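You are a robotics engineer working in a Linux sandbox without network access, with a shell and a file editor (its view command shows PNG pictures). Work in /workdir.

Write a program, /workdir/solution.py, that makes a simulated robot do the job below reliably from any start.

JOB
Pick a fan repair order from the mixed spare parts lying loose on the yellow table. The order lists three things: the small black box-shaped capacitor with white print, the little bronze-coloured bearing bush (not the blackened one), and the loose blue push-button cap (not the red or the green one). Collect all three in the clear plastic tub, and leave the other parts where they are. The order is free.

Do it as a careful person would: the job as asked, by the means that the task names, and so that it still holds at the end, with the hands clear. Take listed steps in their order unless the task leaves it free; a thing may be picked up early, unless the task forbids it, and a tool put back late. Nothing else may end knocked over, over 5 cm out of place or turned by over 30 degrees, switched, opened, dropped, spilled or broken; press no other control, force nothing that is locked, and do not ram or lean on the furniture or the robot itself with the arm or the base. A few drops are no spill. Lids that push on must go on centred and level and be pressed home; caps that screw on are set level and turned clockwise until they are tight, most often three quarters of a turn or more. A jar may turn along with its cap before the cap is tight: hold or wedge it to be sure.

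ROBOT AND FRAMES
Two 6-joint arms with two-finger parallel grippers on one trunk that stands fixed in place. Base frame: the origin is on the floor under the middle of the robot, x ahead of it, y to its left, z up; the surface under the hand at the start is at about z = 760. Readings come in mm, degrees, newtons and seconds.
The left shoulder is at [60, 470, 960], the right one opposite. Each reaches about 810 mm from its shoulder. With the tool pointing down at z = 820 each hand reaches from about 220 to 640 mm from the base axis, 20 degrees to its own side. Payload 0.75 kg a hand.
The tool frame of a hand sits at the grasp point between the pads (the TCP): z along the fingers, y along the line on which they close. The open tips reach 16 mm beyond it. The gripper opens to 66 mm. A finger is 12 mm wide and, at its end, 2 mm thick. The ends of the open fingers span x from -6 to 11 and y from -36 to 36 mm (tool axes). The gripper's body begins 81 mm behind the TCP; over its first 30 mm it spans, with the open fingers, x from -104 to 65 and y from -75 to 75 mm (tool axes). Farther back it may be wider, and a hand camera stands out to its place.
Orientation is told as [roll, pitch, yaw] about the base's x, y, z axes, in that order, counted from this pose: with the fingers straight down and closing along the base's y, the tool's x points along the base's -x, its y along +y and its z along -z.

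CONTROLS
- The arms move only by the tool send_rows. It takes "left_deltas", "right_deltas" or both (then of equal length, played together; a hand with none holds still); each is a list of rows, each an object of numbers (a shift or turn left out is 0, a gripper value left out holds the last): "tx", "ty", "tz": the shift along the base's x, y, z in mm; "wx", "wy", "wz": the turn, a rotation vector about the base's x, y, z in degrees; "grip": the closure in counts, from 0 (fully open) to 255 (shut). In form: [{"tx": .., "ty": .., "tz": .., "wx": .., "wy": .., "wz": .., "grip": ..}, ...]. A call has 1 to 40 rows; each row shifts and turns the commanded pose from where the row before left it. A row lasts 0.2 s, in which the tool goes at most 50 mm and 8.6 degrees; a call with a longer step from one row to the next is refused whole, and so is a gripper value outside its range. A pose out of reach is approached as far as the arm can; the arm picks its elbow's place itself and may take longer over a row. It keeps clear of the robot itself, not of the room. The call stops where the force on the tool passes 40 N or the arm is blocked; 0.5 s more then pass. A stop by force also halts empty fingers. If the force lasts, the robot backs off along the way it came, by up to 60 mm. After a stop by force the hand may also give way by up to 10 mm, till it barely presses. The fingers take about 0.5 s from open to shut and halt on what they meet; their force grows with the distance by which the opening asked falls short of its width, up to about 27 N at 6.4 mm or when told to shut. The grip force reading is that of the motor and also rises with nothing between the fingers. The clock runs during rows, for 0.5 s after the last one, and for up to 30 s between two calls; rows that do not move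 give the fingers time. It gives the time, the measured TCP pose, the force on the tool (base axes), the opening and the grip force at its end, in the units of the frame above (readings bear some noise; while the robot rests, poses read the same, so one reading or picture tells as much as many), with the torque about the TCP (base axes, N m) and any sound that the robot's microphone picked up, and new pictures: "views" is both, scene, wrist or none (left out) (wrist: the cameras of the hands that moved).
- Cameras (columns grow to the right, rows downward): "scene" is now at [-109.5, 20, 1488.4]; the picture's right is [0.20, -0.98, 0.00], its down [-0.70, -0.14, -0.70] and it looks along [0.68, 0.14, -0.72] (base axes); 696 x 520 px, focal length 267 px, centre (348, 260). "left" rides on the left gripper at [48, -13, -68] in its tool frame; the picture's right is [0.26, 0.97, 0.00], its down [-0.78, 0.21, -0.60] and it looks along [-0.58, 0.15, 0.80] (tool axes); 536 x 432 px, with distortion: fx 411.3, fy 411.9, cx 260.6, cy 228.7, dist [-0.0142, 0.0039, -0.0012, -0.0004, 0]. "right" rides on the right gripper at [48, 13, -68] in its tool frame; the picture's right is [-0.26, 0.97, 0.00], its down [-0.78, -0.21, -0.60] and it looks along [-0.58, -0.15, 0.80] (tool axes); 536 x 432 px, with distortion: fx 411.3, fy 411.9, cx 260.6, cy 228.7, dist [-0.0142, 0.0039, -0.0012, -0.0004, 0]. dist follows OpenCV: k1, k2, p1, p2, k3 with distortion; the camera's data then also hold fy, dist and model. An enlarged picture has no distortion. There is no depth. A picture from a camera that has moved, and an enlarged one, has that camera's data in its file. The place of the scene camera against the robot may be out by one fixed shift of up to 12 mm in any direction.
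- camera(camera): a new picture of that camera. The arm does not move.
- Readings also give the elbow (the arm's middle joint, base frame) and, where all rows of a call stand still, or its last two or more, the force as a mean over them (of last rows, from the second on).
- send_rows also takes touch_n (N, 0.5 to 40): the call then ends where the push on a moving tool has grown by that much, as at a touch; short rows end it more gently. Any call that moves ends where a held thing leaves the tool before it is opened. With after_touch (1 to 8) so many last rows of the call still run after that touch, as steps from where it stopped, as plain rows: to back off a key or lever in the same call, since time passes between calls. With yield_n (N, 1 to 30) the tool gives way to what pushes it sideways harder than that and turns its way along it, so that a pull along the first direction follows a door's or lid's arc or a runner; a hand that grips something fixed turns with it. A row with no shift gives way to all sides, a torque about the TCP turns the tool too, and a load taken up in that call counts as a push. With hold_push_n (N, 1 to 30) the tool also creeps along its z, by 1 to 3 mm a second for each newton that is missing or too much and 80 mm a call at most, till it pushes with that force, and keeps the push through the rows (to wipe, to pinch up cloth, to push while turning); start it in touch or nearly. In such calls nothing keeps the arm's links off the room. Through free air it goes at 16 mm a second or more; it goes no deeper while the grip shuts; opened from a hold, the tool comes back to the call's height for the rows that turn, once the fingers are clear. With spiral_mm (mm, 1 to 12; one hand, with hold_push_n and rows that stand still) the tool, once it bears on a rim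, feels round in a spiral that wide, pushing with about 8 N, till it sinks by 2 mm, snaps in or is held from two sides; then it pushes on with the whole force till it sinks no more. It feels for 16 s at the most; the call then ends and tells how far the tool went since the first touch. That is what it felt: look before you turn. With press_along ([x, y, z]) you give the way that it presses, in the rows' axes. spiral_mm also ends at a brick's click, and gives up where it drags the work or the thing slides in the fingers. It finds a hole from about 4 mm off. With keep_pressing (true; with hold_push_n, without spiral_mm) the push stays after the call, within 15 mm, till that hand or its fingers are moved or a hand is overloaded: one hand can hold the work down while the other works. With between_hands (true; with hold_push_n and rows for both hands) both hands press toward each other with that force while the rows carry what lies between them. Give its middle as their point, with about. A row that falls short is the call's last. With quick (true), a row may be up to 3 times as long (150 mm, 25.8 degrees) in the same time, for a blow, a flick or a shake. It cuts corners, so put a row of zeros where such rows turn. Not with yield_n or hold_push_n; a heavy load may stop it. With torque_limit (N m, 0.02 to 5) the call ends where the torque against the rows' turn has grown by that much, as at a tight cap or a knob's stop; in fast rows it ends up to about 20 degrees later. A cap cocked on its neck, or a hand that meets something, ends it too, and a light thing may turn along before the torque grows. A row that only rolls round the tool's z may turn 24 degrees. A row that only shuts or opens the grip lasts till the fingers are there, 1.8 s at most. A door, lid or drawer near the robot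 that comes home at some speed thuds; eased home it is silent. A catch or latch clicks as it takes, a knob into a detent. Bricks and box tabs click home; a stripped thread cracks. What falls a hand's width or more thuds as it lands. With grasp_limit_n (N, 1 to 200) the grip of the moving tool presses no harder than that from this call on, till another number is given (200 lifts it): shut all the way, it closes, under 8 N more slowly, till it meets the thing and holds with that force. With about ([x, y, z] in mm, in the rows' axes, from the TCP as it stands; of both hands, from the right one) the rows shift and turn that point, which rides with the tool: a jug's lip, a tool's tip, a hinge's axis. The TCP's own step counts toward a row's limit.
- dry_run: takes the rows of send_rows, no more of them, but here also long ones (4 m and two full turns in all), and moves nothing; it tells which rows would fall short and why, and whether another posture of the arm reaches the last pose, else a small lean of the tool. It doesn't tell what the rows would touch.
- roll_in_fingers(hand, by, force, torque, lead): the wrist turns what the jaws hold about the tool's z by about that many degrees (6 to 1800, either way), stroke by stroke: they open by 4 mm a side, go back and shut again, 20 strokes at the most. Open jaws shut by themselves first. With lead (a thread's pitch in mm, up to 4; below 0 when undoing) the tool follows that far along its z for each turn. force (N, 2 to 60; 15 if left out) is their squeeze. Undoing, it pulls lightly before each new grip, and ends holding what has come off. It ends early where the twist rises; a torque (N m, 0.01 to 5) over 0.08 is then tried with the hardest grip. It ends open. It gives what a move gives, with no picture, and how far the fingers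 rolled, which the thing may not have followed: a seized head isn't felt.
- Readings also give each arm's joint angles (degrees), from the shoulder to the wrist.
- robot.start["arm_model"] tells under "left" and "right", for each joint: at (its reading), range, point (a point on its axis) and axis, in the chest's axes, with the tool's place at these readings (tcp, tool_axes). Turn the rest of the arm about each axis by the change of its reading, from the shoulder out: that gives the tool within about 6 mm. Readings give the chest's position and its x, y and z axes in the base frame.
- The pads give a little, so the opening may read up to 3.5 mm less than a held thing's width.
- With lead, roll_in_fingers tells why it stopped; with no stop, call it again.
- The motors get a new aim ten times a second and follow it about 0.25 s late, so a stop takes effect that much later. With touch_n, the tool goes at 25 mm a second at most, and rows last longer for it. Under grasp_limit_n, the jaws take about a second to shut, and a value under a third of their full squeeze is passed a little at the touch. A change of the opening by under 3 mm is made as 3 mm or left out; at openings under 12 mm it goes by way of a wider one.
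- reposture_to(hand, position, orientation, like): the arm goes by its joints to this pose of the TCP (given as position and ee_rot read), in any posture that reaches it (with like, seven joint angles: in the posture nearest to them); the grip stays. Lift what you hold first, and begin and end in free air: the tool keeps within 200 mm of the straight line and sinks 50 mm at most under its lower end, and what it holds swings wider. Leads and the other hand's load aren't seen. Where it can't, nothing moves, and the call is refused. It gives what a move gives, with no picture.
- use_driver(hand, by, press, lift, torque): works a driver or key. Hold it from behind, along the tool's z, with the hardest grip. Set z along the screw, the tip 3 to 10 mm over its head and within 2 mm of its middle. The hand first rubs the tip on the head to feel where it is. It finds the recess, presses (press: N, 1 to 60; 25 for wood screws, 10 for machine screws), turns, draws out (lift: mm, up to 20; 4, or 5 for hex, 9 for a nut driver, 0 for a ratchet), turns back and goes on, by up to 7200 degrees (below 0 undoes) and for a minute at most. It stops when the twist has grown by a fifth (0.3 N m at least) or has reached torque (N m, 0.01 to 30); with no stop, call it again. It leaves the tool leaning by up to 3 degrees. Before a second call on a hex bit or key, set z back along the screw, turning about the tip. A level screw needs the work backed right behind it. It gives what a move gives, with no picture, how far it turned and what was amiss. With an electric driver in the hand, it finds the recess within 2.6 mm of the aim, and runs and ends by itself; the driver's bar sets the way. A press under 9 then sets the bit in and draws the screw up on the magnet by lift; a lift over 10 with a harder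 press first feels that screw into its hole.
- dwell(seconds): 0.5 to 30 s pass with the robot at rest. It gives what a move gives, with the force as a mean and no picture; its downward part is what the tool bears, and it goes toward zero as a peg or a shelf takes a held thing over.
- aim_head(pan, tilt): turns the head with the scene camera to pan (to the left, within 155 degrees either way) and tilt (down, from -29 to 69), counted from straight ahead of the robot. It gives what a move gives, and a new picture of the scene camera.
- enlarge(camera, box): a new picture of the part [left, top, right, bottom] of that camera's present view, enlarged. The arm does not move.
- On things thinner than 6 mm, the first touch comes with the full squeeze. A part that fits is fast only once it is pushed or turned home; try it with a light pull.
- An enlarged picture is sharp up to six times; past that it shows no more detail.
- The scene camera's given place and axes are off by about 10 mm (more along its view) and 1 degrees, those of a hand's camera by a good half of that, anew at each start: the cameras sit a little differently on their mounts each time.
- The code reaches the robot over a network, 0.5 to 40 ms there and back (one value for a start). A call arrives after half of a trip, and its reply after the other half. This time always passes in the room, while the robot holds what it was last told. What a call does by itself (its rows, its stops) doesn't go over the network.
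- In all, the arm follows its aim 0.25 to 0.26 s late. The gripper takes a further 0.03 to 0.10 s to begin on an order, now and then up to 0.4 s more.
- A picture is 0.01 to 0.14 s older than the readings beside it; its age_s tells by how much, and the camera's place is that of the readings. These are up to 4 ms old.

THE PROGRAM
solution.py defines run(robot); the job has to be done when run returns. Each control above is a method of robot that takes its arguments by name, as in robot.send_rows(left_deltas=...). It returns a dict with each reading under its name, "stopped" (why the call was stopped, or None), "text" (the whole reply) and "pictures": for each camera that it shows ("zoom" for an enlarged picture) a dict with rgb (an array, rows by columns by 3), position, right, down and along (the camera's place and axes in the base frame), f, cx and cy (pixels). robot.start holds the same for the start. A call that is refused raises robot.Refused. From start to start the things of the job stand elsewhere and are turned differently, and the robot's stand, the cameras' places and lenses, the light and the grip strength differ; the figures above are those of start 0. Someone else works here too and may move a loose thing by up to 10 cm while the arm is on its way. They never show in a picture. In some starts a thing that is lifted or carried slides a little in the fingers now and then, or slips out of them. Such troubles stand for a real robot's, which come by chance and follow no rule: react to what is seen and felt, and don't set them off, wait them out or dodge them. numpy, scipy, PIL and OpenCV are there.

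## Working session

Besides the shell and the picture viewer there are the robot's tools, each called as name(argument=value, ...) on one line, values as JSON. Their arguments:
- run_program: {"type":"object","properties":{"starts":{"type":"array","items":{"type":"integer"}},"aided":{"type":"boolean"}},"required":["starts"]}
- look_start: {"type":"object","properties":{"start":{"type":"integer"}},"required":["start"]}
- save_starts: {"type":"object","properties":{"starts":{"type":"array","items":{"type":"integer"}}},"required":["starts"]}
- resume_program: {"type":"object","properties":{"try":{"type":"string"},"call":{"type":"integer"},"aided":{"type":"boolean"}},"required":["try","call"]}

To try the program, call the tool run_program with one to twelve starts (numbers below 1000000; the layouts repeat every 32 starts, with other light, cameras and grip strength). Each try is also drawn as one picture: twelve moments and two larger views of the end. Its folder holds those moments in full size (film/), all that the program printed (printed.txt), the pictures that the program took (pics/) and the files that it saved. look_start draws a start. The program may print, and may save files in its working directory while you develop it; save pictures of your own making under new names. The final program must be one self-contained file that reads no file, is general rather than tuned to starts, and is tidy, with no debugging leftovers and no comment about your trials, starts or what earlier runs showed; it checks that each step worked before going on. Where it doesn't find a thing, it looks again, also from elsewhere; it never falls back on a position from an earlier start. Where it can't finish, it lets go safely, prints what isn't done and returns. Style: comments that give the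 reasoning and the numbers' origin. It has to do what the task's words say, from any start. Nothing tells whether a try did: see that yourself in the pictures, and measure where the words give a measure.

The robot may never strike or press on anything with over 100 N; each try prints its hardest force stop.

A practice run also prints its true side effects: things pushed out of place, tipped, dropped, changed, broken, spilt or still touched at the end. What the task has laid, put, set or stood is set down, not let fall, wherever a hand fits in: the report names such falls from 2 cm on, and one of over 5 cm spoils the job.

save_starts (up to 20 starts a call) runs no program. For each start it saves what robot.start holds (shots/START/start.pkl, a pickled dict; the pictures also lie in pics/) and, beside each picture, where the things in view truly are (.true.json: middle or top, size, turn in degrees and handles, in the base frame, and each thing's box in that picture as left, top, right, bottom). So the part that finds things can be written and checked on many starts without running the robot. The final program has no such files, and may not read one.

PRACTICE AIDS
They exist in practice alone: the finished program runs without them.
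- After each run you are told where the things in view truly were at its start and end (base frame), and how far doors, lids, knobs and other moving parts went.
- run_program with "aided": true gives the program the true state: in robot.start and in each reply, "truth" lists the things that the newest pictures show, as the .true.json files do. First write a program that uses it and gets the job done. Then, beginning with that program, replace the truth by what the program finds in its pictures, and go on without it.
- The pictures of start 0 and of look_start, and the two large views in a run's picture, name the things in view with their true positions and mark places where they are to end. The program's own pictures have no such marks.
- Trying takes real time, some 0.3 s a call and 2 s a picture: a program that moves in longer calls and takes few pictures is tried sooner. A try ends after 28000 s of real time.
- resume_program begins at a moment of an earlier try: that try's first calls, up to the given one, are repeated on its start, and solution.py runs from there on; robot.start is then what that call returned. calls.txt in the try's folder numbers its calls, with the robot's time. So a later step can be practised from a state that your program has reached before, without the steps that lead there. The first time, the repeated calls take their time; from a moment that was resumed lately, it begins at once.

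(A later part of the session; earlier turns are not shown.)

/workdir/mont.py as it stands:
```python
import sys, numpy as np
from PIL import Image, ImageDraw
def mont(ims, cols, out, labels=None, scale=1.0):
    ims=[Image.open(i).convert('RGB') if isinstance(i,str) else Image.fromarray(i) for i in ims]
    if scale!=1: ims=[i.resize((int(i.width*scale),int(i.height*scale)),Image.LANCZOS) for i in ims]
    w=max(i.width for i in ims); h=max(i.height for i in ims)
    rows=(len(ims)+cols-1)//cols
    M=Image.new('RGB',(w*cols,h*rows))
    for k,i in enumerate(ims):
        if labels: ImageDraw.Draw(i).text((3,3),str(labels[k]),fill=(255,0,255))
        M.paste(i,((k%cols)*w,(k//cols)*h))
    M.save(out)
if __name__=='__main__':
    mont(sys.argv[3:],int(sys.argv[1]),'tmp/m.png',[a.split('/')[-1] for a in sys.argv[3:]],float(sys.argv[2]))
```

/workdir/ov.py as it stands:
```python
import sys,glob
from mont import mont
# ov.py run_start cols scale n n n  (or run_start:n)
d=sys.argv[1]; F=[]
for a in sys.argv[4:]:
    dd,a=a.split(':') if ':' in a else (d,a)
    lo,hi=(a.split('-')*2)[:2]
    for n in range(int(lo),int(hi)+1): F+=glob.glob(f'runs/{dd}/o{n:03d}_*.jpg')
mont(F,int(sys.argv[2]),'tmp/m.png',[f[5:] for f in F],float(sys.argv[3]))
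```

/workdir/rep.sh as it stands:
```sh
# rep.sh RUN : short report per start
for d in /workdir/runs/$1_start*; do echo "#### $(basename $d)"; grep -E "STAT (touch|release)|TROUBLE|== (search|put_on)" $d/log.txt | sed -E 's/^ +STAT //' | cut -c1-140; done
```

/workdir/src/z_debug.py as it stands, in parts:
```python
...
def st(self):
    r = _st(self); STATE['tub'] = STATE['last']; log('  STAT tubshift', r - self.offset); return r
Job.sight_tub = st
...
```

run_program(starts=[1,11,13,16,17,30,21,28])

```text
start 1: the program ran to its end; ended at 237 s after 251 calls; force stops 0; side effects: none; picture: runs/010_start1/film.png
truly, at the start (base frame, mm): run capacitor middle [413.0, -80.0, 767.0], turned -68.0 degrees; parts tub middle [547.0, 12.0, 780.0], turned 5.0 degrees; spare key cap middle [322.0, 9.0, 769.0], turned 125.0 degrees; blackened worn bush middle [375.0, 280.0, 765.0], turned -90.0 degrees; spare key cap middle [355.0, -20.0, 769.0], turned -90.0 degrees; spare key cap middle [495.0, -140.0, 769.0], turned -90.0 degrees; guard nut middle [530.0, 300.0, 766.0], turned -90.0 degrees; spinner knob middle [490.0, -250.0, 773.0], turned -90.0 degrees; left table drawer middle [490.0, 265.0, 658.0], slid to 0.0 (shut 0.0, open 340.0); right table drawer middle [490.0, -280.0, 658.0], slid to 0.0 (shut 0.0, open 340.0)
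truly, at the end (base frame, mm): run capacitor middle [570.0, 28.0, 771.0], turned 61.0 degrees; parts tub middle [551.0, 14.0, 780.0], turned 5.0 degrees; bronze bearing bush middle [543.0, 40.0, 769.0], turned 5.0 degrees; spare key cap middle [539.0, 58.0, 773.0], turned 121.0 degrees; blackened worn bush middle [375.0, 280.0, 765.0], turned -90.0 degrees; spinner knob middle [490.0, -250.0, 773.0], turned -90.0 degrees; guard nut middle [530.0, 300.0, 766.0], turned -90.0 degrees; socket switch middle [645.0, 472.0, 794.0], turned to -12.0 degrees (shut -12.0, open 12.0); right table drawer middle [490.0, -280.0, 658.0], slid to 0.0 (shut 0.0, open 340.0); left table drawer middle [490.0, 265.0, 658.0], slid to 0.0 (shut 0.0, open 340.0); ring clasp middle [685.0, -455.0, 764.0], turned to 50.0 degrees (shut 0.0, open 70.0); spare key cap middle [355.0, -20.0, 769.0], turned -90.0 degrees
truly, parts that move: left table drawer slides from 0 (shut) to 340 (open) mm: 0 at the start, 0 to 0 on the way, 0 at the end; right table drawer slides from 0 (shut) to 340 (open) mm: 0 at the start, 0 to 0 on the way, 0 at the end; socket switch turns from -12 (shut) to 12 (open) degrees: -12 at the start, -12 to -12 on the way, -12 at the end; ring clasp turns from 0 (shut) to 70 (open) degrees: 50 at the start, 50 to 50 on the way, 50 at the end; fan motor turns from -15 (shut) to 23 (open) degrees: 20.2 at the start, 20.2 to 20.2 on the way, 20.2 at the end; tilt knob turns from -180 (shut) to 90 (open) degrees: -0 at the start, -0 to -0 on the way, -0 at the end
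All three parts are in the tub.

start 11: the program ran to its end; ended at 167 s after 181 calls; force stops 0; side effects: none; picture: runs/010_start11/film.png
truly, at the start (base frame, mm): run capacitor middle [495.0, -147.0, 767.0], turned -172.0 degrees; parts tub middle [508.0, -10.0, 780.0], turned 40.0 degrees; bronze bearing bush middle [357.0, 192.0, 765.0], turned 43.0 degrees; spare key cap middle [310.0, 180.0, 769.0], turned 25.0 degrees; spare key cap middle [355.0, -70.0, 769.0], turned -90.0 degrees; spare key cap middle [495.0, -190.0, 769.0], turned -90.0 degrees; spinner knob middle [490.0, -300.0, 773.0], turned -90.0 degrees; blackened worn bush middle [375.0, 230.0, 765.0], turned -90.0 degrees; guard nut middle [530.0, 250.0, 766.0], turned -90.0 degrees; right table drawer middle [490.0, -330.0, 658.0], slid to 0.0 (shut 0.0, open 340.0)
truly, at the end (base frame, mm): run capacitor middle [512.0, -24.0, 771.0], turned 138.0 degrees; parts tub middle [511.0, -11.0, 780.0], turned 40.0 degrees; bronze bearing bush middle [477.0, 17.0, 769.0], turned -21.0 degrees; spare key cap middle [494.0, 9.0, 773.0], turned 27.0 degrees; blackened worn bush middle [375.0, 230.0, 765.0], turned -90.0 degrees; spinner knob middle [490.0, -300.0, 773.0], turned -90.0 degrees; guard nut middle [530.0, 250.0, 766.0], turned -90.0 degrees; socket switch middle [644.0, 422.0, 794.0], turned to -12.0 degrees (shut -12.0, open 12.0); right table drawer middle [490.0, -330.0, 658.0], slid to 0.0 (shut 0.0, open 340.0); spare key cap middle [355.0, -70.0, 769.0], turned -90.0 degrees; left table drawer middle [490.0, 215.0, 658.0], slid to 0.0 (shut 0.0, open 340.0); ring clasp middle [685.0, -505.0, 764.0], turned to 50.0 degrees (shut 0.0, open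 70.0)
truly, parts that move: right table drawer slides from 0 (shut) to 340 (open) mm: 0 at the start, 0 to 0 on the way, 0 at the end; socket switch turns from -12 (shut) to 12 (open) degrees: -12 at the start, -12 to -12 on the way, -12 at the end; left table drawer slides from 0 (shut) to 340 (open) mm: 0 at the start, 0 to 0 on the way, 0 at the end; ring clasp turns from 0 (shut) to 70 (open) degrees: 50 at the start, 50 to 50 on the way, 50 at the end; tilt knob turns from -180 (shut) to 90 (open) degrees: -0 at the start, -0 to -0 on the way, -0 at the end
All three parts are in the tub.

start 13: the program ran to its end; ended at 245 s after 250 calls; force stops 0; side effects: none; picture: runs/010_start13/film.png
truly, at the start (base frame, mm): run capacitor middle [348.0, -159.0, 767.0], turned 147.0 degrees; parts tub middle [530.0, 40.0, 780.0], turned 37.0 degrees; spare key cap middle [300.0, 10.0, 769.0], turned 148.0 degrees; spare key cap middle [355.0, -70.0, 769.0], turned -90.0 degrees; blackened worn bush middle [375.0, 230.0, 765.0], turned -90.0 degrees; spare key cap middle [495.0, -190.0, 769.0], turned -90.0 degrees; spinner knob middle [490.0, -300.0, 773.0], turned -90.0 degrees; guard nut middle [530.0, 250.0, 766.0], turned -90.0 degrees; left table drawer middle [490.0, 215.0, 658.0], slid to 0.0 (shut 0.0, open 340.0)
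truly, at the end (base frame, mm): run capacitor middle [513.0, 62.0, 771.0], turned -134.0 degrees; parts tub middle [531.0, 39.0, 780.0], turned 37.0 degrees; bronze bearing bush middle [547.0, 17.0, 769.0], turned 0.0 degrees; spare key cap middle [522.0, 23.0, 773.0], turned 145.0 degrees; blackened worn bush middle [375.0, 230.0, 765.0], turned -90.0 degrees; spinner knob middle [490.0, -300.0, 773.0], turned -90.0 degrees; guard nut middle [530.0, 250.0, 766.0], turned -90.0 degrees; socket switch middle [645.0, 422.0, 794.0], turned to -12.0 degrees (shut -12.0, open 12.0); right table drawer middle [490.0, -330.0, 658.0], slid to 0.0 (shut 0.0, open 340.0); spare key cap middle [355.0, -70.0, 769.0], turned -90.0 degrees; left table drawer middle [490.0, 215.0, 658.0], slid to 0.0 (shut 0.0, open 340.0); ring clasp middle [685.0, -505.0, 764.0], turned to 50.0 degrees (shut 0.0, open 70.0)
truly, parts that move: left table drawer slides from 0 (shut) to 340 (open) mm: 0 at the start, 0 to 0 on the way, 0 at the end; socket switch turns from -12 (shut) to 12 (open) degrees: -12 at the start, -12 to -12 on the way, -12 at the end; right table drawer slides from 0 (shut) to 340 (open) mm: 0 at the start, 0 to 0 on the way, 0 at the end; ring clasp turns from 0 (shut) to 70 (open) degrees: 50 at the start, 50 to 50 on the way, 50 at the end; motor shaft turns from 0 (shut) to 360 (open) degrees: 0 at the start, 0 to 0 on the way, 0 at the end; fan motor turns from -15 (shut) to 23 (open) degrees: 20.2 at the start, 20.2 to 20.2 on the way, 20.2 at the end
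Looking again: the tub is not where it was
All three parts are in the tub.

start 16: the program ran to its end; ended at 175 s after 185 calls; force stops 0; side effects: none; picture: runs/010_start16/film.png
truly, at the start (base frame, mm): run capacitor middle [450.0, -151.0, 767.0], turned 36.0 degrees; parts tub middle [531.0, -13.0, 780.0], turned 164.0 degrees; bronze bearing bush middle [471.0, 196.0, 765.0], turned 40.0 degrees; spare key cap middle [399.0, 113.0, 769.0], turned 113.0 degrees; spare key cap middle [355.0, -20.0, 769.0], turned -90.0 degrees; spare key cap middle [495.0, -140.0, 769.0], turned -90.0 degrees; blackened worn bush middle [375.0, 280.0, 765.0], turned -90.0 degrees; spinner knob middle [490.0, -250.0, 773.0], turned -90.0 degrees; guard nut middle [530.0, 300.0, 766.0], turned -90.0 degrees; left table drawer middle [490.0, 265.0, 658.0], slid to 0.0 (shut 0.0, open 340.0)
truly, at the end (base frame, mm): run capacitor middle [523.0, -49.0, 771.0], turned 65.0 degrees; parts tub middle [533.0, -14.0, 780.0], turned 164.0 degrees; bronze bearing bush middle [536.0, 6.0, 769.0], turned 54.0 degrees; spare key cap middle [544.0, -22.0, 773.0], turned 120.0 degrees; blackened worn bush middle [375.0, 280.0, 765.0], turned -90.0 degrees; spinner knob middle [490.0, -250.0, 773.0], turned -90.0 degrees; guard nut middle [530.0, 300.0, 766.0], turned -90.0 degrees; socket switch middle [644.0, 472.0, 794.0], turned to -12.0 degrees (shut -12.0, open 12.0); spare key cap middle [495.0, -140.0, 769.0], turned -90.0 degrees; right table drawer middle [490.0, -280.0, 658.0], slid to 0.0 (shut 0.0, open 340.0); left table drawer middle [490.0, 265.0, 658.0], slid to 0.0 (shut 0.0, open 340.0); ring clasp middle [685.0, -455.0, 764.0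], turned to 50.0 degrees (shut 0.0, open 70.0); spare key cap middle [355.0, -20.0, 769.0], turned -90.0 degrees
truly, parts that move: left table drawer slides from 0 (shut) to 340 (open) mm: 0 at the start, 0 to 0 on the way, 0 at the end; socket switch turns from -12 (shut) to 12 (open) degrees: -12 at the start, -12 to -12 on the way, -12 at the end; right table drawer slides from 0 (shut) to 340 (open) mm: 0 at the start, 0 to 0 on the way, 0 at the end; ring clasp turns from 0 (shut) to 70 (open) degrees: 50 at the start, 50 to 50 on the way, 50 at the end; motor shaft turns from 0 (shut) to 360 (open) degrees: 0 at the start, 0 to 0 on the way, 0 at the end; tilt knob turns from -180 (shut) to 90 (open) degrees: -0 at the start, -0 to -0 on the way, -0 at the end; fan motor turns from -15 (shut) to 23 (open) degrees: 20.2 at the start, 20.2 to 20.2 on the way, 20.2 at the end
Looking again: the tub is not where it was
All three parts are in the tub.

start 17: the program ran to its end; ended at 160 s after 167 calls; force stops 0; side effects: none; picture: runs/010_start17/film.png
truly, at the start (base frame, mm): run capacitor middle [359.0, -184.0, 767.0], turned 108.0 degrees; parts tub middle [510.0, 6.0, 780.0], turned -5.0 degrees; bronze bearing bush middle [386.0, 153.0, 765.0], turned 116.0 degrees; spare key cap middle [276.0, 106.0, 769.0], turned 154.0 degrees; spare key cap middle [445.0, -140.0, 769.0], turned -90.0 degrees; spare key cap middle [305.0, -20.0, 769.0], turned -90.0 degrees; blackened worn bush middle [325.0, 280.0, 765.0], turned -90.0 degrees; spinner knob middle [440.0, -250.0, 773.0], turned -90.0 degrees; guard nut middle [480.0, 300.0, 766.0], turned -90.0 degrees; left table drawer middle [440.0, 265.0, 658.0], slid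 to 0.0 (shut 0.0, open 340.0); right table drawer middle [440.0, -280.0, 658.0], slid to 0.0 (shut 0.0, open 340.0)
truly, at the end (base frame, mm): run capacitor middle [509.0, -22.0, 771.0], turned 137.0 degrees; parts tub middle [511.0, 5.0, 780.0], turned -4.0 degrees; bronze bearing bush middle [509.0, 34.0, 769.0], turned 116.0 degrees; spare key cap middle [532.0, 19.0, 773.0], turned 169.0 degrees; blackened worn bush middle [325.0, 280.0, 765.0], turned -90.0 degrees; spinner knob middle [440.0, -250.0, 773.0], turned -90.0 degrees; guard nut middle [480.0, 300.0, 766.0], turned -90.0 degrees; socket switch middle [595.0, 472.0, 794.0], turned to -12.0 degrees (shut -12.0, open 12.0); right table drawer middle [440.0, -280.0, 658.0], slid to 0.0 (shut 0.0, open 340.0); left table drawer middle [440.0, 265.0, 658.0], slid to 0.0 (shut 0.0, open 340.0); ring clasp middle [635.0, -455.0, 764.0], turned to 50.0 degrees (shut 0.0, open 70.0); spare key cap middle [305.0, -20.0, 769.0], turned -90.0 degrees
truly, parts that move: left table drawer slides from 0 (shut) to 340 (open) mm: 0 at the start, 0 to 0 on the way, 0 at the end; right table drawer slides from 0 (shut) to 340 (open) mm: 0 at the start, 0 to 0 on the way, 0 at the end; socket switch turns from -12 (shut) to 12 (open) degrees: -12 at the start, -12 to -12 on the way, -12 at the end; ring clasp turns from 0 (shut) to 70 (open) degrees: 50 at the start, 50 to 50 on the way, 50 at the end; tilt knob turns from -180 (shut) to 90 (open) degrees: -0 at the start, -0 to -0 on the way, -0 at the end; fan motor turns from -15 (shut) to 23 (open) degrees: 20.2 at the start, 20.2 to 20.2 on the way, 20.2 at the end
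All three parts are in the tub.

start 30: the program ran to its end; ended at 171 s after 190 calls; force stops 0; side effects: none; picture: runs/010_start30/film.png
truly, at the start (base frame, mm): run capacitor middle [434.0, -139.0, 767.0], turned -56.0 degrees; parts tub middle [570.0, 30.0, 780.0], turned 45.0 degrees; bronze bearing bush middle [447.0, 115.0, 765.0], turned -160.0 degrees; spare key cap middle [406.0, 52.0, 769.0], turned -157.0 degrees; spare key cap middle [405.0, -20.0, 769.0], turned -90.0 degrees; blackened worn bush middle [425.0, 280.0, 765.0], turned -90.0 degrees; spare key cap middle [545.0, -140.0, 769.0], turned -90.0 degrees; spinner knob middle [540.0, -250.0, 773.0], turned -90.0 degrees
truly, at the end (base frame, mm): run capacitor middle [607.0, 14.0, 771.0], turned -59.0 degrees; parts tub middle [572.0, 30.0, 780.0], turned 45.0 degrees; bronze bearing bush middle [544.0, 49.0, 769.0], turned -160.0 degrees; spare key cap middle [568.0, 38.0, 771.0], turned -121.0 degrees; blackened worn bush middle [425.0, 280.0, 765.0], turned -90.0 degrees; spinner knob middle [540.0, -250.0, 773.0], turned -90.0 degrees; guard nut middle [580.0, 300.0, 766.0], turned -90.0 degrees; spare key cap middle [545.0, -140.0, 769.0], turned -90.0 degrees; right table drawer middle [540.0, -280.0, 658.0], slid to 0.0 (shut 0.0, open 340.0); socket switch middle [695.0, 472.0, 794.0], turned to -12.0 degrees (shut -12.0, open 12.0); left table drawer middle [540.0, 265.0, 658.0], slid to 0.0 (shut 0.0, open 340.0); spare key cap middle [405.0, -20.0, 769.0], turned -90.0 degrees
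truly, parts that move: left table drawer slides from 0 (shut) to 340 (open) mm: 0 at the start, 0 to 0 on the way, 0 at the end; socket switch turns from -12 (shut) to 12 (open) degrees: -12 at the start, -12 to -12 on the way, -12 at the end; right table drawer slides from 0 (shut) to 340 (open) mm: 0 at the start, 0 to 0 on the way, 0 at the end; ring clasp turns from 0 (shut) to 70 (open) degrees: 50 at the start, 50 to 50 on the way, 50 at the end; tilt knob turns from -180 (shut) to 90 (open) degrees: -0 at the start, -0 to -0 on the way, -0 at the end; motor shaft turns from 0 (shut) to 360 (open) degrees: 0 at the start, 0 to 0 on the way, 0 at the end
Looking again: the tub is not where it was
All three parts are in the tub.

start 21: the program ran to its end; ended at 233 s after 254 calls; force stops 0; side effects: none; picture: runs/010_start21/film.png
truly, at the start (base frame, mm): run capacitor middle [395.0, -153.0, 767.0], turned -49.0 degrees; parts tub middle [498.0, 45.0, 780.0], turned 10.0 degrees; bronze bearing bush middle [344.0, 158.0, 765.0], turned 27.0 degrees; spare key cap middle [364.0, 62.0, 769.0], turned -56.0 degrees; spare key cap middle [305.0, -20.0, 769.0], turned -90.0 degrees; spare key cap middle [445.0, -140.0, 769.0], turned -90.0 degrees; spinner knob middle [440.0, -250.0, 773.0], turned -90.0 degrees; blackened worn bush middle [325.0, 280.0, 765.0], turned -90.0 degrees; guard nut middle [480.0, 300.0, 766.0], turned -90.0 degrees; right table drawer middle [440.0, -280.0, 658.0], slid to 0.0 (shut 0.0, open 340.0); left table drawer middle [440.0, 265.0, 658.0], slid to 0.0 (shut 0.0, open 340.0)
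truly, at the end (base frame, mm): run capacitor middle [500.0, 78.0, 771.0], turned -64.0 degrees; parts tub middle [501.0, 42.0, 780.0], turned 10.0 degrees; bronze bearing bush middle [505.0, 36.0, 769.0], turned 2.0 degrees; spare key cap middle [512.0, 3.0, 773.0], turned -72.0 degrees; blackened worn bush middle [325.0, 280.0, 765.0], turned -90.0 degrees; spinner knob middle [440.0, -250.0, 773.0], turned -90.0 degrees; guard nut middle [480.0, 300.0, 766.0], turned -90.0 degrees; socket switch middle [595.0, 472.0, 794.0], turned to -12.0 degrees (shut -12.0, open 12.0); spare key cap middle [445.0, -140.0, 769.0], turned -90.0 degrees; right table drawer middle [440.0, -280.0, 658.0], slid to 0.0 (shut 0.0, open 340.0); ring clasp middle [635.0, -455.0, 764.0], turned to 50.0 degrees (shut 0.0, open 70.0); left table drawer middle [440.0, 265.0, 658.0], slid to 0.0 (shut 0.0, open 340.0); spare key cap middle [305.0, -20.0, 769.0], turned -90.0 degrees
truly, parts that move: right table drawer slides from 0 (shut) to 340 (open) mm: 0 at the start, 0 to 0 on the way, 0 at the end; left table drawer slides from 0 (shut) to 340 (open) mm: 0 at the start, 0 to 0 on the way, 0 at the end; socket switch turns from -12 (shut) to 12 (open) degrees: -12 at the start, -12 to -12 on the way, -12 at the end; ring clasp turns from 0 (shut) to 70 (open) degrees: 50 at the start, 50 to 50 on the way, 50 at the end; tilt knob turns from -180 (shut) to 90 (open) degrees: -0 at the start, -0 to -0 on the way, -0 at the end; motor shaft turns from 0 (shut) to 360 (open) degrees: 0 at the start, 0 to 0 on the way, 0 at the end
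All three parts are in the tub.

start 28: the program ran to its end; ended at 208 s after 216 calls; force stops 0; side effects: none; picture: runs/010_start28/film.png
truly, at the start (base frame, mm): run capacitor middle [406.0, -47.0, 767.0], turned -141.0 degrees; parts tub middle [523.0, -59.0, 780.0], turned -2.0 degrees; bronze bearing bush middle [469.0, 142.0, 765.0], turned 9.0 degrees; spare key cap middle [466.0, 92.0, 769.0], turned -110.0 degrees; spare key cap middle [355.0, -70.0, 769.0], turned -90.0 degrees; blackened worn bush middle [375.0, 230.0, 765.0], turned -90.0 degrees; spare key cap middle [495.0, -190.0, 769.0], turned -90.0 degrees; guard nut middle [530.0, 250.0, 766.0], turned -90.0 degrees; spinner knob middle [490.0, -300.0, 773.0], turned -90.0 degrees
truly, at the end (base frame, mm): run capacitor middle [517.0, -74.0, 771.0], turned 100.0 degrees; parts tub middle [526.0, -56.0, 780.0], turned -2.0 degrees; bronze bearing bush middle [541.0, -16.0, 769.0], turned 17.0 degrees; spare key cap middle [515.0, -23.0, 773.0], turned -128.0 degrees; blackened worn bush middle [375.0, 230.0, 765.0], turned -90.0 degrees; spinner knob middle [490.0, -300.0, 773.0], turned -90.0 degrees; guard nut middle [530.0, 250.0, 766.0], turned -90.0 degrees; spare key cap middle [495.0, -190.0, 769.0], turned -90.0 degrees; socket switch middle [645.0, 422.0, 794.0], turned to -12.0 degrees (shut -12.0, open 12.0); right table drawer middle [490.0, -330.0, 658.0], slid to 0.0 (shut 0.0, open 340.0); spare key cap middle [355.0, -70.0, 769.0], turned -90.0 degrees; left table drawer middle [490.0, 215.0, 658.0], slid to 0.0 (shut 0.0, open 340.0); ring clasp middle [685.0, -505.0, 764.0], turned to 50.0 degrees (shut 0.0, open 70.0)
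truly, parts that move: socket switch turns from -12 (shut) to 12 (open) degrees: -12 at the start, -12 to -12 on the way, -12 at the end; left table drawer slides from 0 (shut) to 340 (open) mm: 0 at the start, 0 to 0 on the way, 0 at the end; right table drawer slides from 0 (shut) to 340 (open) mm: 0 at the start, 0 to 0 on the way, 0 at the end; ring clasp turns from 0 (shut) to 70 (open) degrees: 50 at the start, 50 to 50 on the way, 50 at the end; motor shaft turns from 0 (shut) to 360 (open) degrees: 0 at the start, 0 to 0 on the way, 0 at the end; tilt knob turns from -180 (shut) to 90 (open) degrees: -0 at the start, -0 to -0 on the way, -0 at the end; high speed button slides from 0 (shut) to 7 (open) mm: -0 at the start, -0 to -0 on the way, -0 at the end; fan motor turns from -15 (shut) to 23 (open) degrees: 20.2 at the start, 20.2 to 20.2 on the way, 20.2 at the end
All three parts are in the tub.
```

```bash
cd /workdir && cp -r src src_v2 && sh rep.sh 010; grep -B3 "TROUBLE" runs/010_start*/log.txt | cut -c1-170; grep -h "STAT tubshift" runs/010_start*/log.txt | tr -d '\n' | sed 's/STAT tubshift//g'
```

```text
#### 010_start1
touch capacitor z 764.8 lean -0 off [-3.5  1.6] m0.64
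== put_on_table [ 60.  470.1 960.1] 520
touch capacitor z 761.2 lean 34 off [-16.   -0.9] m0.61
release capacitor z 773.8 lean 20 plan z 761 tub shift [121.5 -66.   -3. ] m0.36 before m0.61
touch bronze bush z 760.2 lean -0 off [-2.1 -1.1] m0.96
release bronze bush z 766.7 lean 19 plan z 761 tub shift [129.  -40.5  -3. ] m0.28 before m0.63
touch blue cap z 760.6 lean -1 off [ 0.3 -0.8] m0.96
release blue cap z 779.5 lean 22 plan z 774 tub shift [  6.  -16.5  -9. ] m0.50 before m0.59
#### 010_start11
touch capacitor z 761.2 lean -0 off [-1.7  2.5] m0.97
release capacitor z 773.2 lean 23 plan z 761 tub shift [132. 120.   3.] m0.26 before m0.55
touch bronze bush z 760.4 lean 0 off [-0.1  1.5] m0.96
release bronze bush z 767.2 lean 13 plan z 761 tub shift [1.5 0.  0. ] m0.45 before m0.65
touch blue cap z 760.3 lean -0 off [-3.   0.8] m0.75
release blue cap z 768.3 lean 18 plan z 761 tub shift [ 0. -3. -3.] m0.41 before m0.67
#### 010_start13
touch capacitor z 761.4 lean -0 off [-4.3 -0.4] m0.99
== put_on_table [ 60.  470.  959.8] 520
touch capacitor z 761.8 lean -0 off [ 1.6 -1.4] m0.76
release capacitor z 773.1 lean 4 plan z 761 tub shift [ 1.5 -1.5 -3. ] m0.62 before m0.62
touch bronze bush z 759.8 lean -1 off [-0.4  0.2] m0.95
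release bronze bush z 769.1 lean 21 plan z 761 tub shift [  72. -126.   -6.] m0.43 before m0.64
touch blue cap z 759.7 lean -0 off [-0.9 -0.1] m0.83
!! TROUBLE deliver the tub is not where it was
release blue cap z 767.2 lean 19 plan z 761 tub shift [ 69.  -58.5  -9. ] m0.41 before m0.66
#### 010_start16
touch capacitor z 759.9 lean -1 off [-1.6  1.8] m0.93
release capacitor z 768.2 lean 14 plan z 761 tub shift [ 1.5  3.  -3. ] m0.54 before m0.66
touch bronze bush z 761.7 lean -1 off [-0.9  1.6] m0.97
!! TROUBLE deliver the tub is not where it was
release bronze bush z 771.0 lean 34 plan z 761 tub shift [132.  -82.5 -12. ] m0.49 before m0.61
touch blue cap z 763.3 lean 30 off [-3.2 -0.5] m0.74
release blue cap z 777.1 lean 30 plan z 774 tub shift [118.5 106.5  -6. ] m0.28 before m0.62
#### 010_start17
touch capacitor z 760.5 lean 0 off [-1.5 -0.5] m1.01
release capacitor z 767.9 lean 18 plan z 761 tub shift [115.5 109.5  -9. ] m0.35 before m0.64
touch bronze bush z 759.7 lean 0 off [-2.   0.3] m0.94
release bronze bush z 763.3 lean 19 plan z 761 tub shift [ 6.  -1.5 -3. ] m0.57 before m0.66
touch blue cap z 759.5 lean -0 off [-1.8  1.3] m0.96
release blue cap z 776.8 lean 29 plan z 774 tub shift [124.5 -12.   -6. ] m0.34 before m0.68
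#### 010_start21
touch capacitor z 763.3 lean -0 off [-0.2 -1. ] m0.96
== put_on_table [ 60.1 470.1 960. ] 520
touch capacitor z 761.2 lean 14 off [-7.2 -0.7] m0.83
release capacitor z 765.8 lean 10 plan z 761 tub shift [ 4.5 -3.  -9. ] m0.56 before m0.57
touch bronze bush z 759.6 lean -0 off [-2.5 -0.7] m0.95
release bronze bush z 765.9 lean 18 plan z 761 tub shift [ 102.  -136.5   -9. ] m0.35 before m0.62
touch blue cap z 759.2 lean -1 off [-0.7 -0.6] m0.76
release blue cap z 767.2 lean 29 plan z 761 tub shift [  94.5 -133.5   -3. ] m0.54 before m0.67
#### 010_start28
touch capacitor z 761.9 lean -0 off [ 0.7 -1.5] m1.04
release capacitor z 768.6 lean 14 plan z 761 tub shift [130.5   6.   -9. ] m0.42 before m0.50
touch bronze bush z 762.0 lean -0 off [-0.4  0.4] m0.94
== put_on_table [  59.9 -470.   960. ] 520
touch bronze bush z 762.7 lean 7 off [-0.7  0.3] m0.96
release bronze bush z 771.5 lean 30 plan z 761 tub shift [124.5 123.   -3. ] m0.53 before m0.62
touch blue cap z 763.3 lean 35 off [ 3.6 -0.5] m0.66
release blue cap z 768.9 lean 20 plan z 761 tub shift [124.5 109.5  -3. ] m0.39 before m0.65
#### 010_start30
touch capacitor z 760.4 lean -1 off [-2.1  1.8] m0.93
!! TROUBLE deliver the tub is not where it was
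release capacitor z 772.3 lean 42 plan z 761 tub shift [118.5 118.5  -3. ] m0.68 before m0.42
touch bronze bush z 761.8 lean -0 off [2.  0.8] m0.95
release bronze bush z 762.7 lean 30 plan z 761 tub shift [82.5  7.5 -3. ] m0.52 before m0.57
touch blue cap z 761.7 lean 0 off [-0.4  1.8] m0.96
release blue cap z 773.9 lean 29 plan z 761 tub shift [ 9.  -4.5  0. ] m0.56 before m0.61
runs/010_start13/log.txt-  plan right c54 at [494.5  18.8 774. ] yaw 48 lean 25 open 22 room 6.9 loose 5.4
runs/010_start13/log.txt- l go [547.5  -0.2 829. ] -70.5 30 -> None [546.7   0.4 826.4] err [-0.8  0.6 -2.6] w13.2 sq12.9 F [-24.1  19.1   1.5]
runs/010_start13/log.txt-   tub [654. -86. 770.] y31 m0.38 #37
runs/010_start13/log.txt:!! TROUBLE deliver the tub is not where it was
--
runs/010_start16/log.txt-  plan right c30 at [540.8  -1.2 761. ] yaw 69 lean 30 open 23 room 13.0 loose 16.5
runs/010_start16/log.txt- l go [545.6   9.8 832. ] -19.7 45 -> None [544.9  11.1 827.5] err [-0.7  1.3 -4.5] w13.9 sq12.8 F [-11.9  15.9   4.8]
runs/010_start16/log.txt-   tub [657.3 -84.6 752. ] y170 m0.31 #20
runs/010_start16/log.txt:!! TROUBLE deliver the tub is not where it was
--
runs/010_start30/log.txt-  plan right c34 at [571.8  40.3 761. ] yaw 45 lean 50 open 46 room 8.2 loose 50.0
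runs/010_start30/log.txt- r go [567.1  50.4 833. ] 44.9 50 -> None [566.3  49.1 826.8] err [-0.8 -1.3 -6.2] w36.6 sq13.0 F [-16.1 -18.    4. ]
runs/010_start30/log.txt-   tub [607.8 120.1 764. ] y48 m0.23 #9
runs/010_start30/log.txt:!! TROUBLE deliver the tub is not where it was
   [  6.  -13.5  -0. ]   [  7.5 -13.5  -0. ]   [0. 6. 0.]   [-6.  13.5  0. ]   [-4.5  6.  -0. ]   [-6.  13.5  0. ]   [-3.  -1.5  0. ]   [-1.5  4.5  0. ]   [1.5 3.  0. ]   [1.5 0.  0. ]   [ 4.5 -3.   0. ]   [ 6. -3.  0.]   [ 6. -3.  0.]   [3. 0. 0.]   [ 3.  -1.5  0. ]   [-3. -3.  0.]   [ 6.  -7.5  0. ]   [ 9.  -4.5 -0. ]   [0. 3. 0.]   [ 1.5  1.5 -0. ]   [ 0.  0. -0.]   [4.5 0.  0. ]   [0.  7.5 0. ]   [3.  4.5 0. ]   [-1.5  0.   0. ]   [3. 3. 0.]   [ 1.5  4.5 -0. ]   [ 18.  -13.5  -0. ]   [ 10.5 -15.   -0. ]   [-13.5  10.5  -0. ]   [-13.5  12.   -0. ]   [-12.   9.  -0.]   [-15.  12.  -0.]
```

```bash
cd /workdir && grep -E "^   tub" runs/010_start30/log.txt runs/010_start1/log.txt | cut -c1-100; python3 ov.py 010_start13 4 0.75 37 010_start16:20 010_start30:9 010_start30:13-15 010_start1:19-21 | head; ls runs/010_start30 | tr '\n' ' '
```

```text
runs/010_start30/log.txt:   tub [607.8 120.1 764. ] y48 m0.23 #9
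runs/010_start30/log.txt:   tub [585.3  26.6 755. ] y54 m0.45 #13
runs/010_start30/log.txt:   tub [577.8  25.1 755. ] y54 m0.42 #14
runs/010_start30/log.txt:   tub [696.3 143.6 752. ] y54 m0.68 #15
runs/010_start30/log.txt:   tub [568.3  44.7 755. ] y47 m0.58 #24
runs/010_start30/log.txt:   tub [568.3  46.2 755. ] y47 m0.57 #25
runs/010_start30/log.txt:   tub [650.8  53.7 752. ] y51 m0.52 #26
runs/010_start30/log.txt:   tub [571.1  42.8 755. ] y45 m0.61 #35
runs/010_start30/log.txt:   tub [568.1  45.8 755. ] y45 m0.61 #36
runs/010_start30/log.txt:   tub [577.1  41.3 755. ] y47 m0.56 #37
runs/010_start1/log.txt:   tub [550.4  15.8 758. ] y1 m0.65 #17
runs/010_start1/log.txt:   tub [551.9  15.8 758. ] y1 m0.61 #18
runs/010_start1/log.txt:   tub [673.4 -50.2 755. ] y3 m0.36 #19
runs/010_start1/log.txt:   tub [553.8  13.  761. ] y0 m0.63 #28
runs/010_start1/log.txt:   tub [682.8 -27.5 758. ] y6 m0.28 #29
runs/010_start1/log.txt:   tub [548.4  24.3 761. ] y0 m0.64 #38
runs/010_start1/log.txt:   tub [549.9  16.8 758. ] y-2 m0.51 #39
runs/010_start1/log.txt:   tub [548.4  24.3 761. ] y0 m0.59 #40
runs/010_start1/log.txt:   tub [554.4   7.8 752. ] y0 m0.50 #41
calls.txt film film.png log.txt o001_s.jpg o002_s.jpg o003_s.jpg o004_w.jpg o005_w.jpg o006_s.jpg o007_w.jpg o008_w.jpg o009_t.jpg o010_s.jpg o011_s.jpg o012_s.jpg o013_t.jpg o014_t.jpg o015_t.jpg o016_s.jpg o017_s.jpg o018_s.jpg o019_w.jpg o020_w.jpg o021_s.jpg o022_w.jpg o023_w.jpg o024_t.jpg o025_t.jpg o026_t.jpg o027_s.jpg o028_s.jpg o029_s.jpg o030_w.jpg o031_w.jpg o032_s.jpg o033_w.jpg o034_w.jpg o035_t.jpg o036_t.jpg o037_t.jpg o038_s.jpg o039_s.jpg o040_s.jpg pics printed.txt solution.py v009.pkl v013.pkl v014.pkl v015.pkl v024.pkl v025.pkl v026.pkl v035.pkl v036.pkl v037.pkl 
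```

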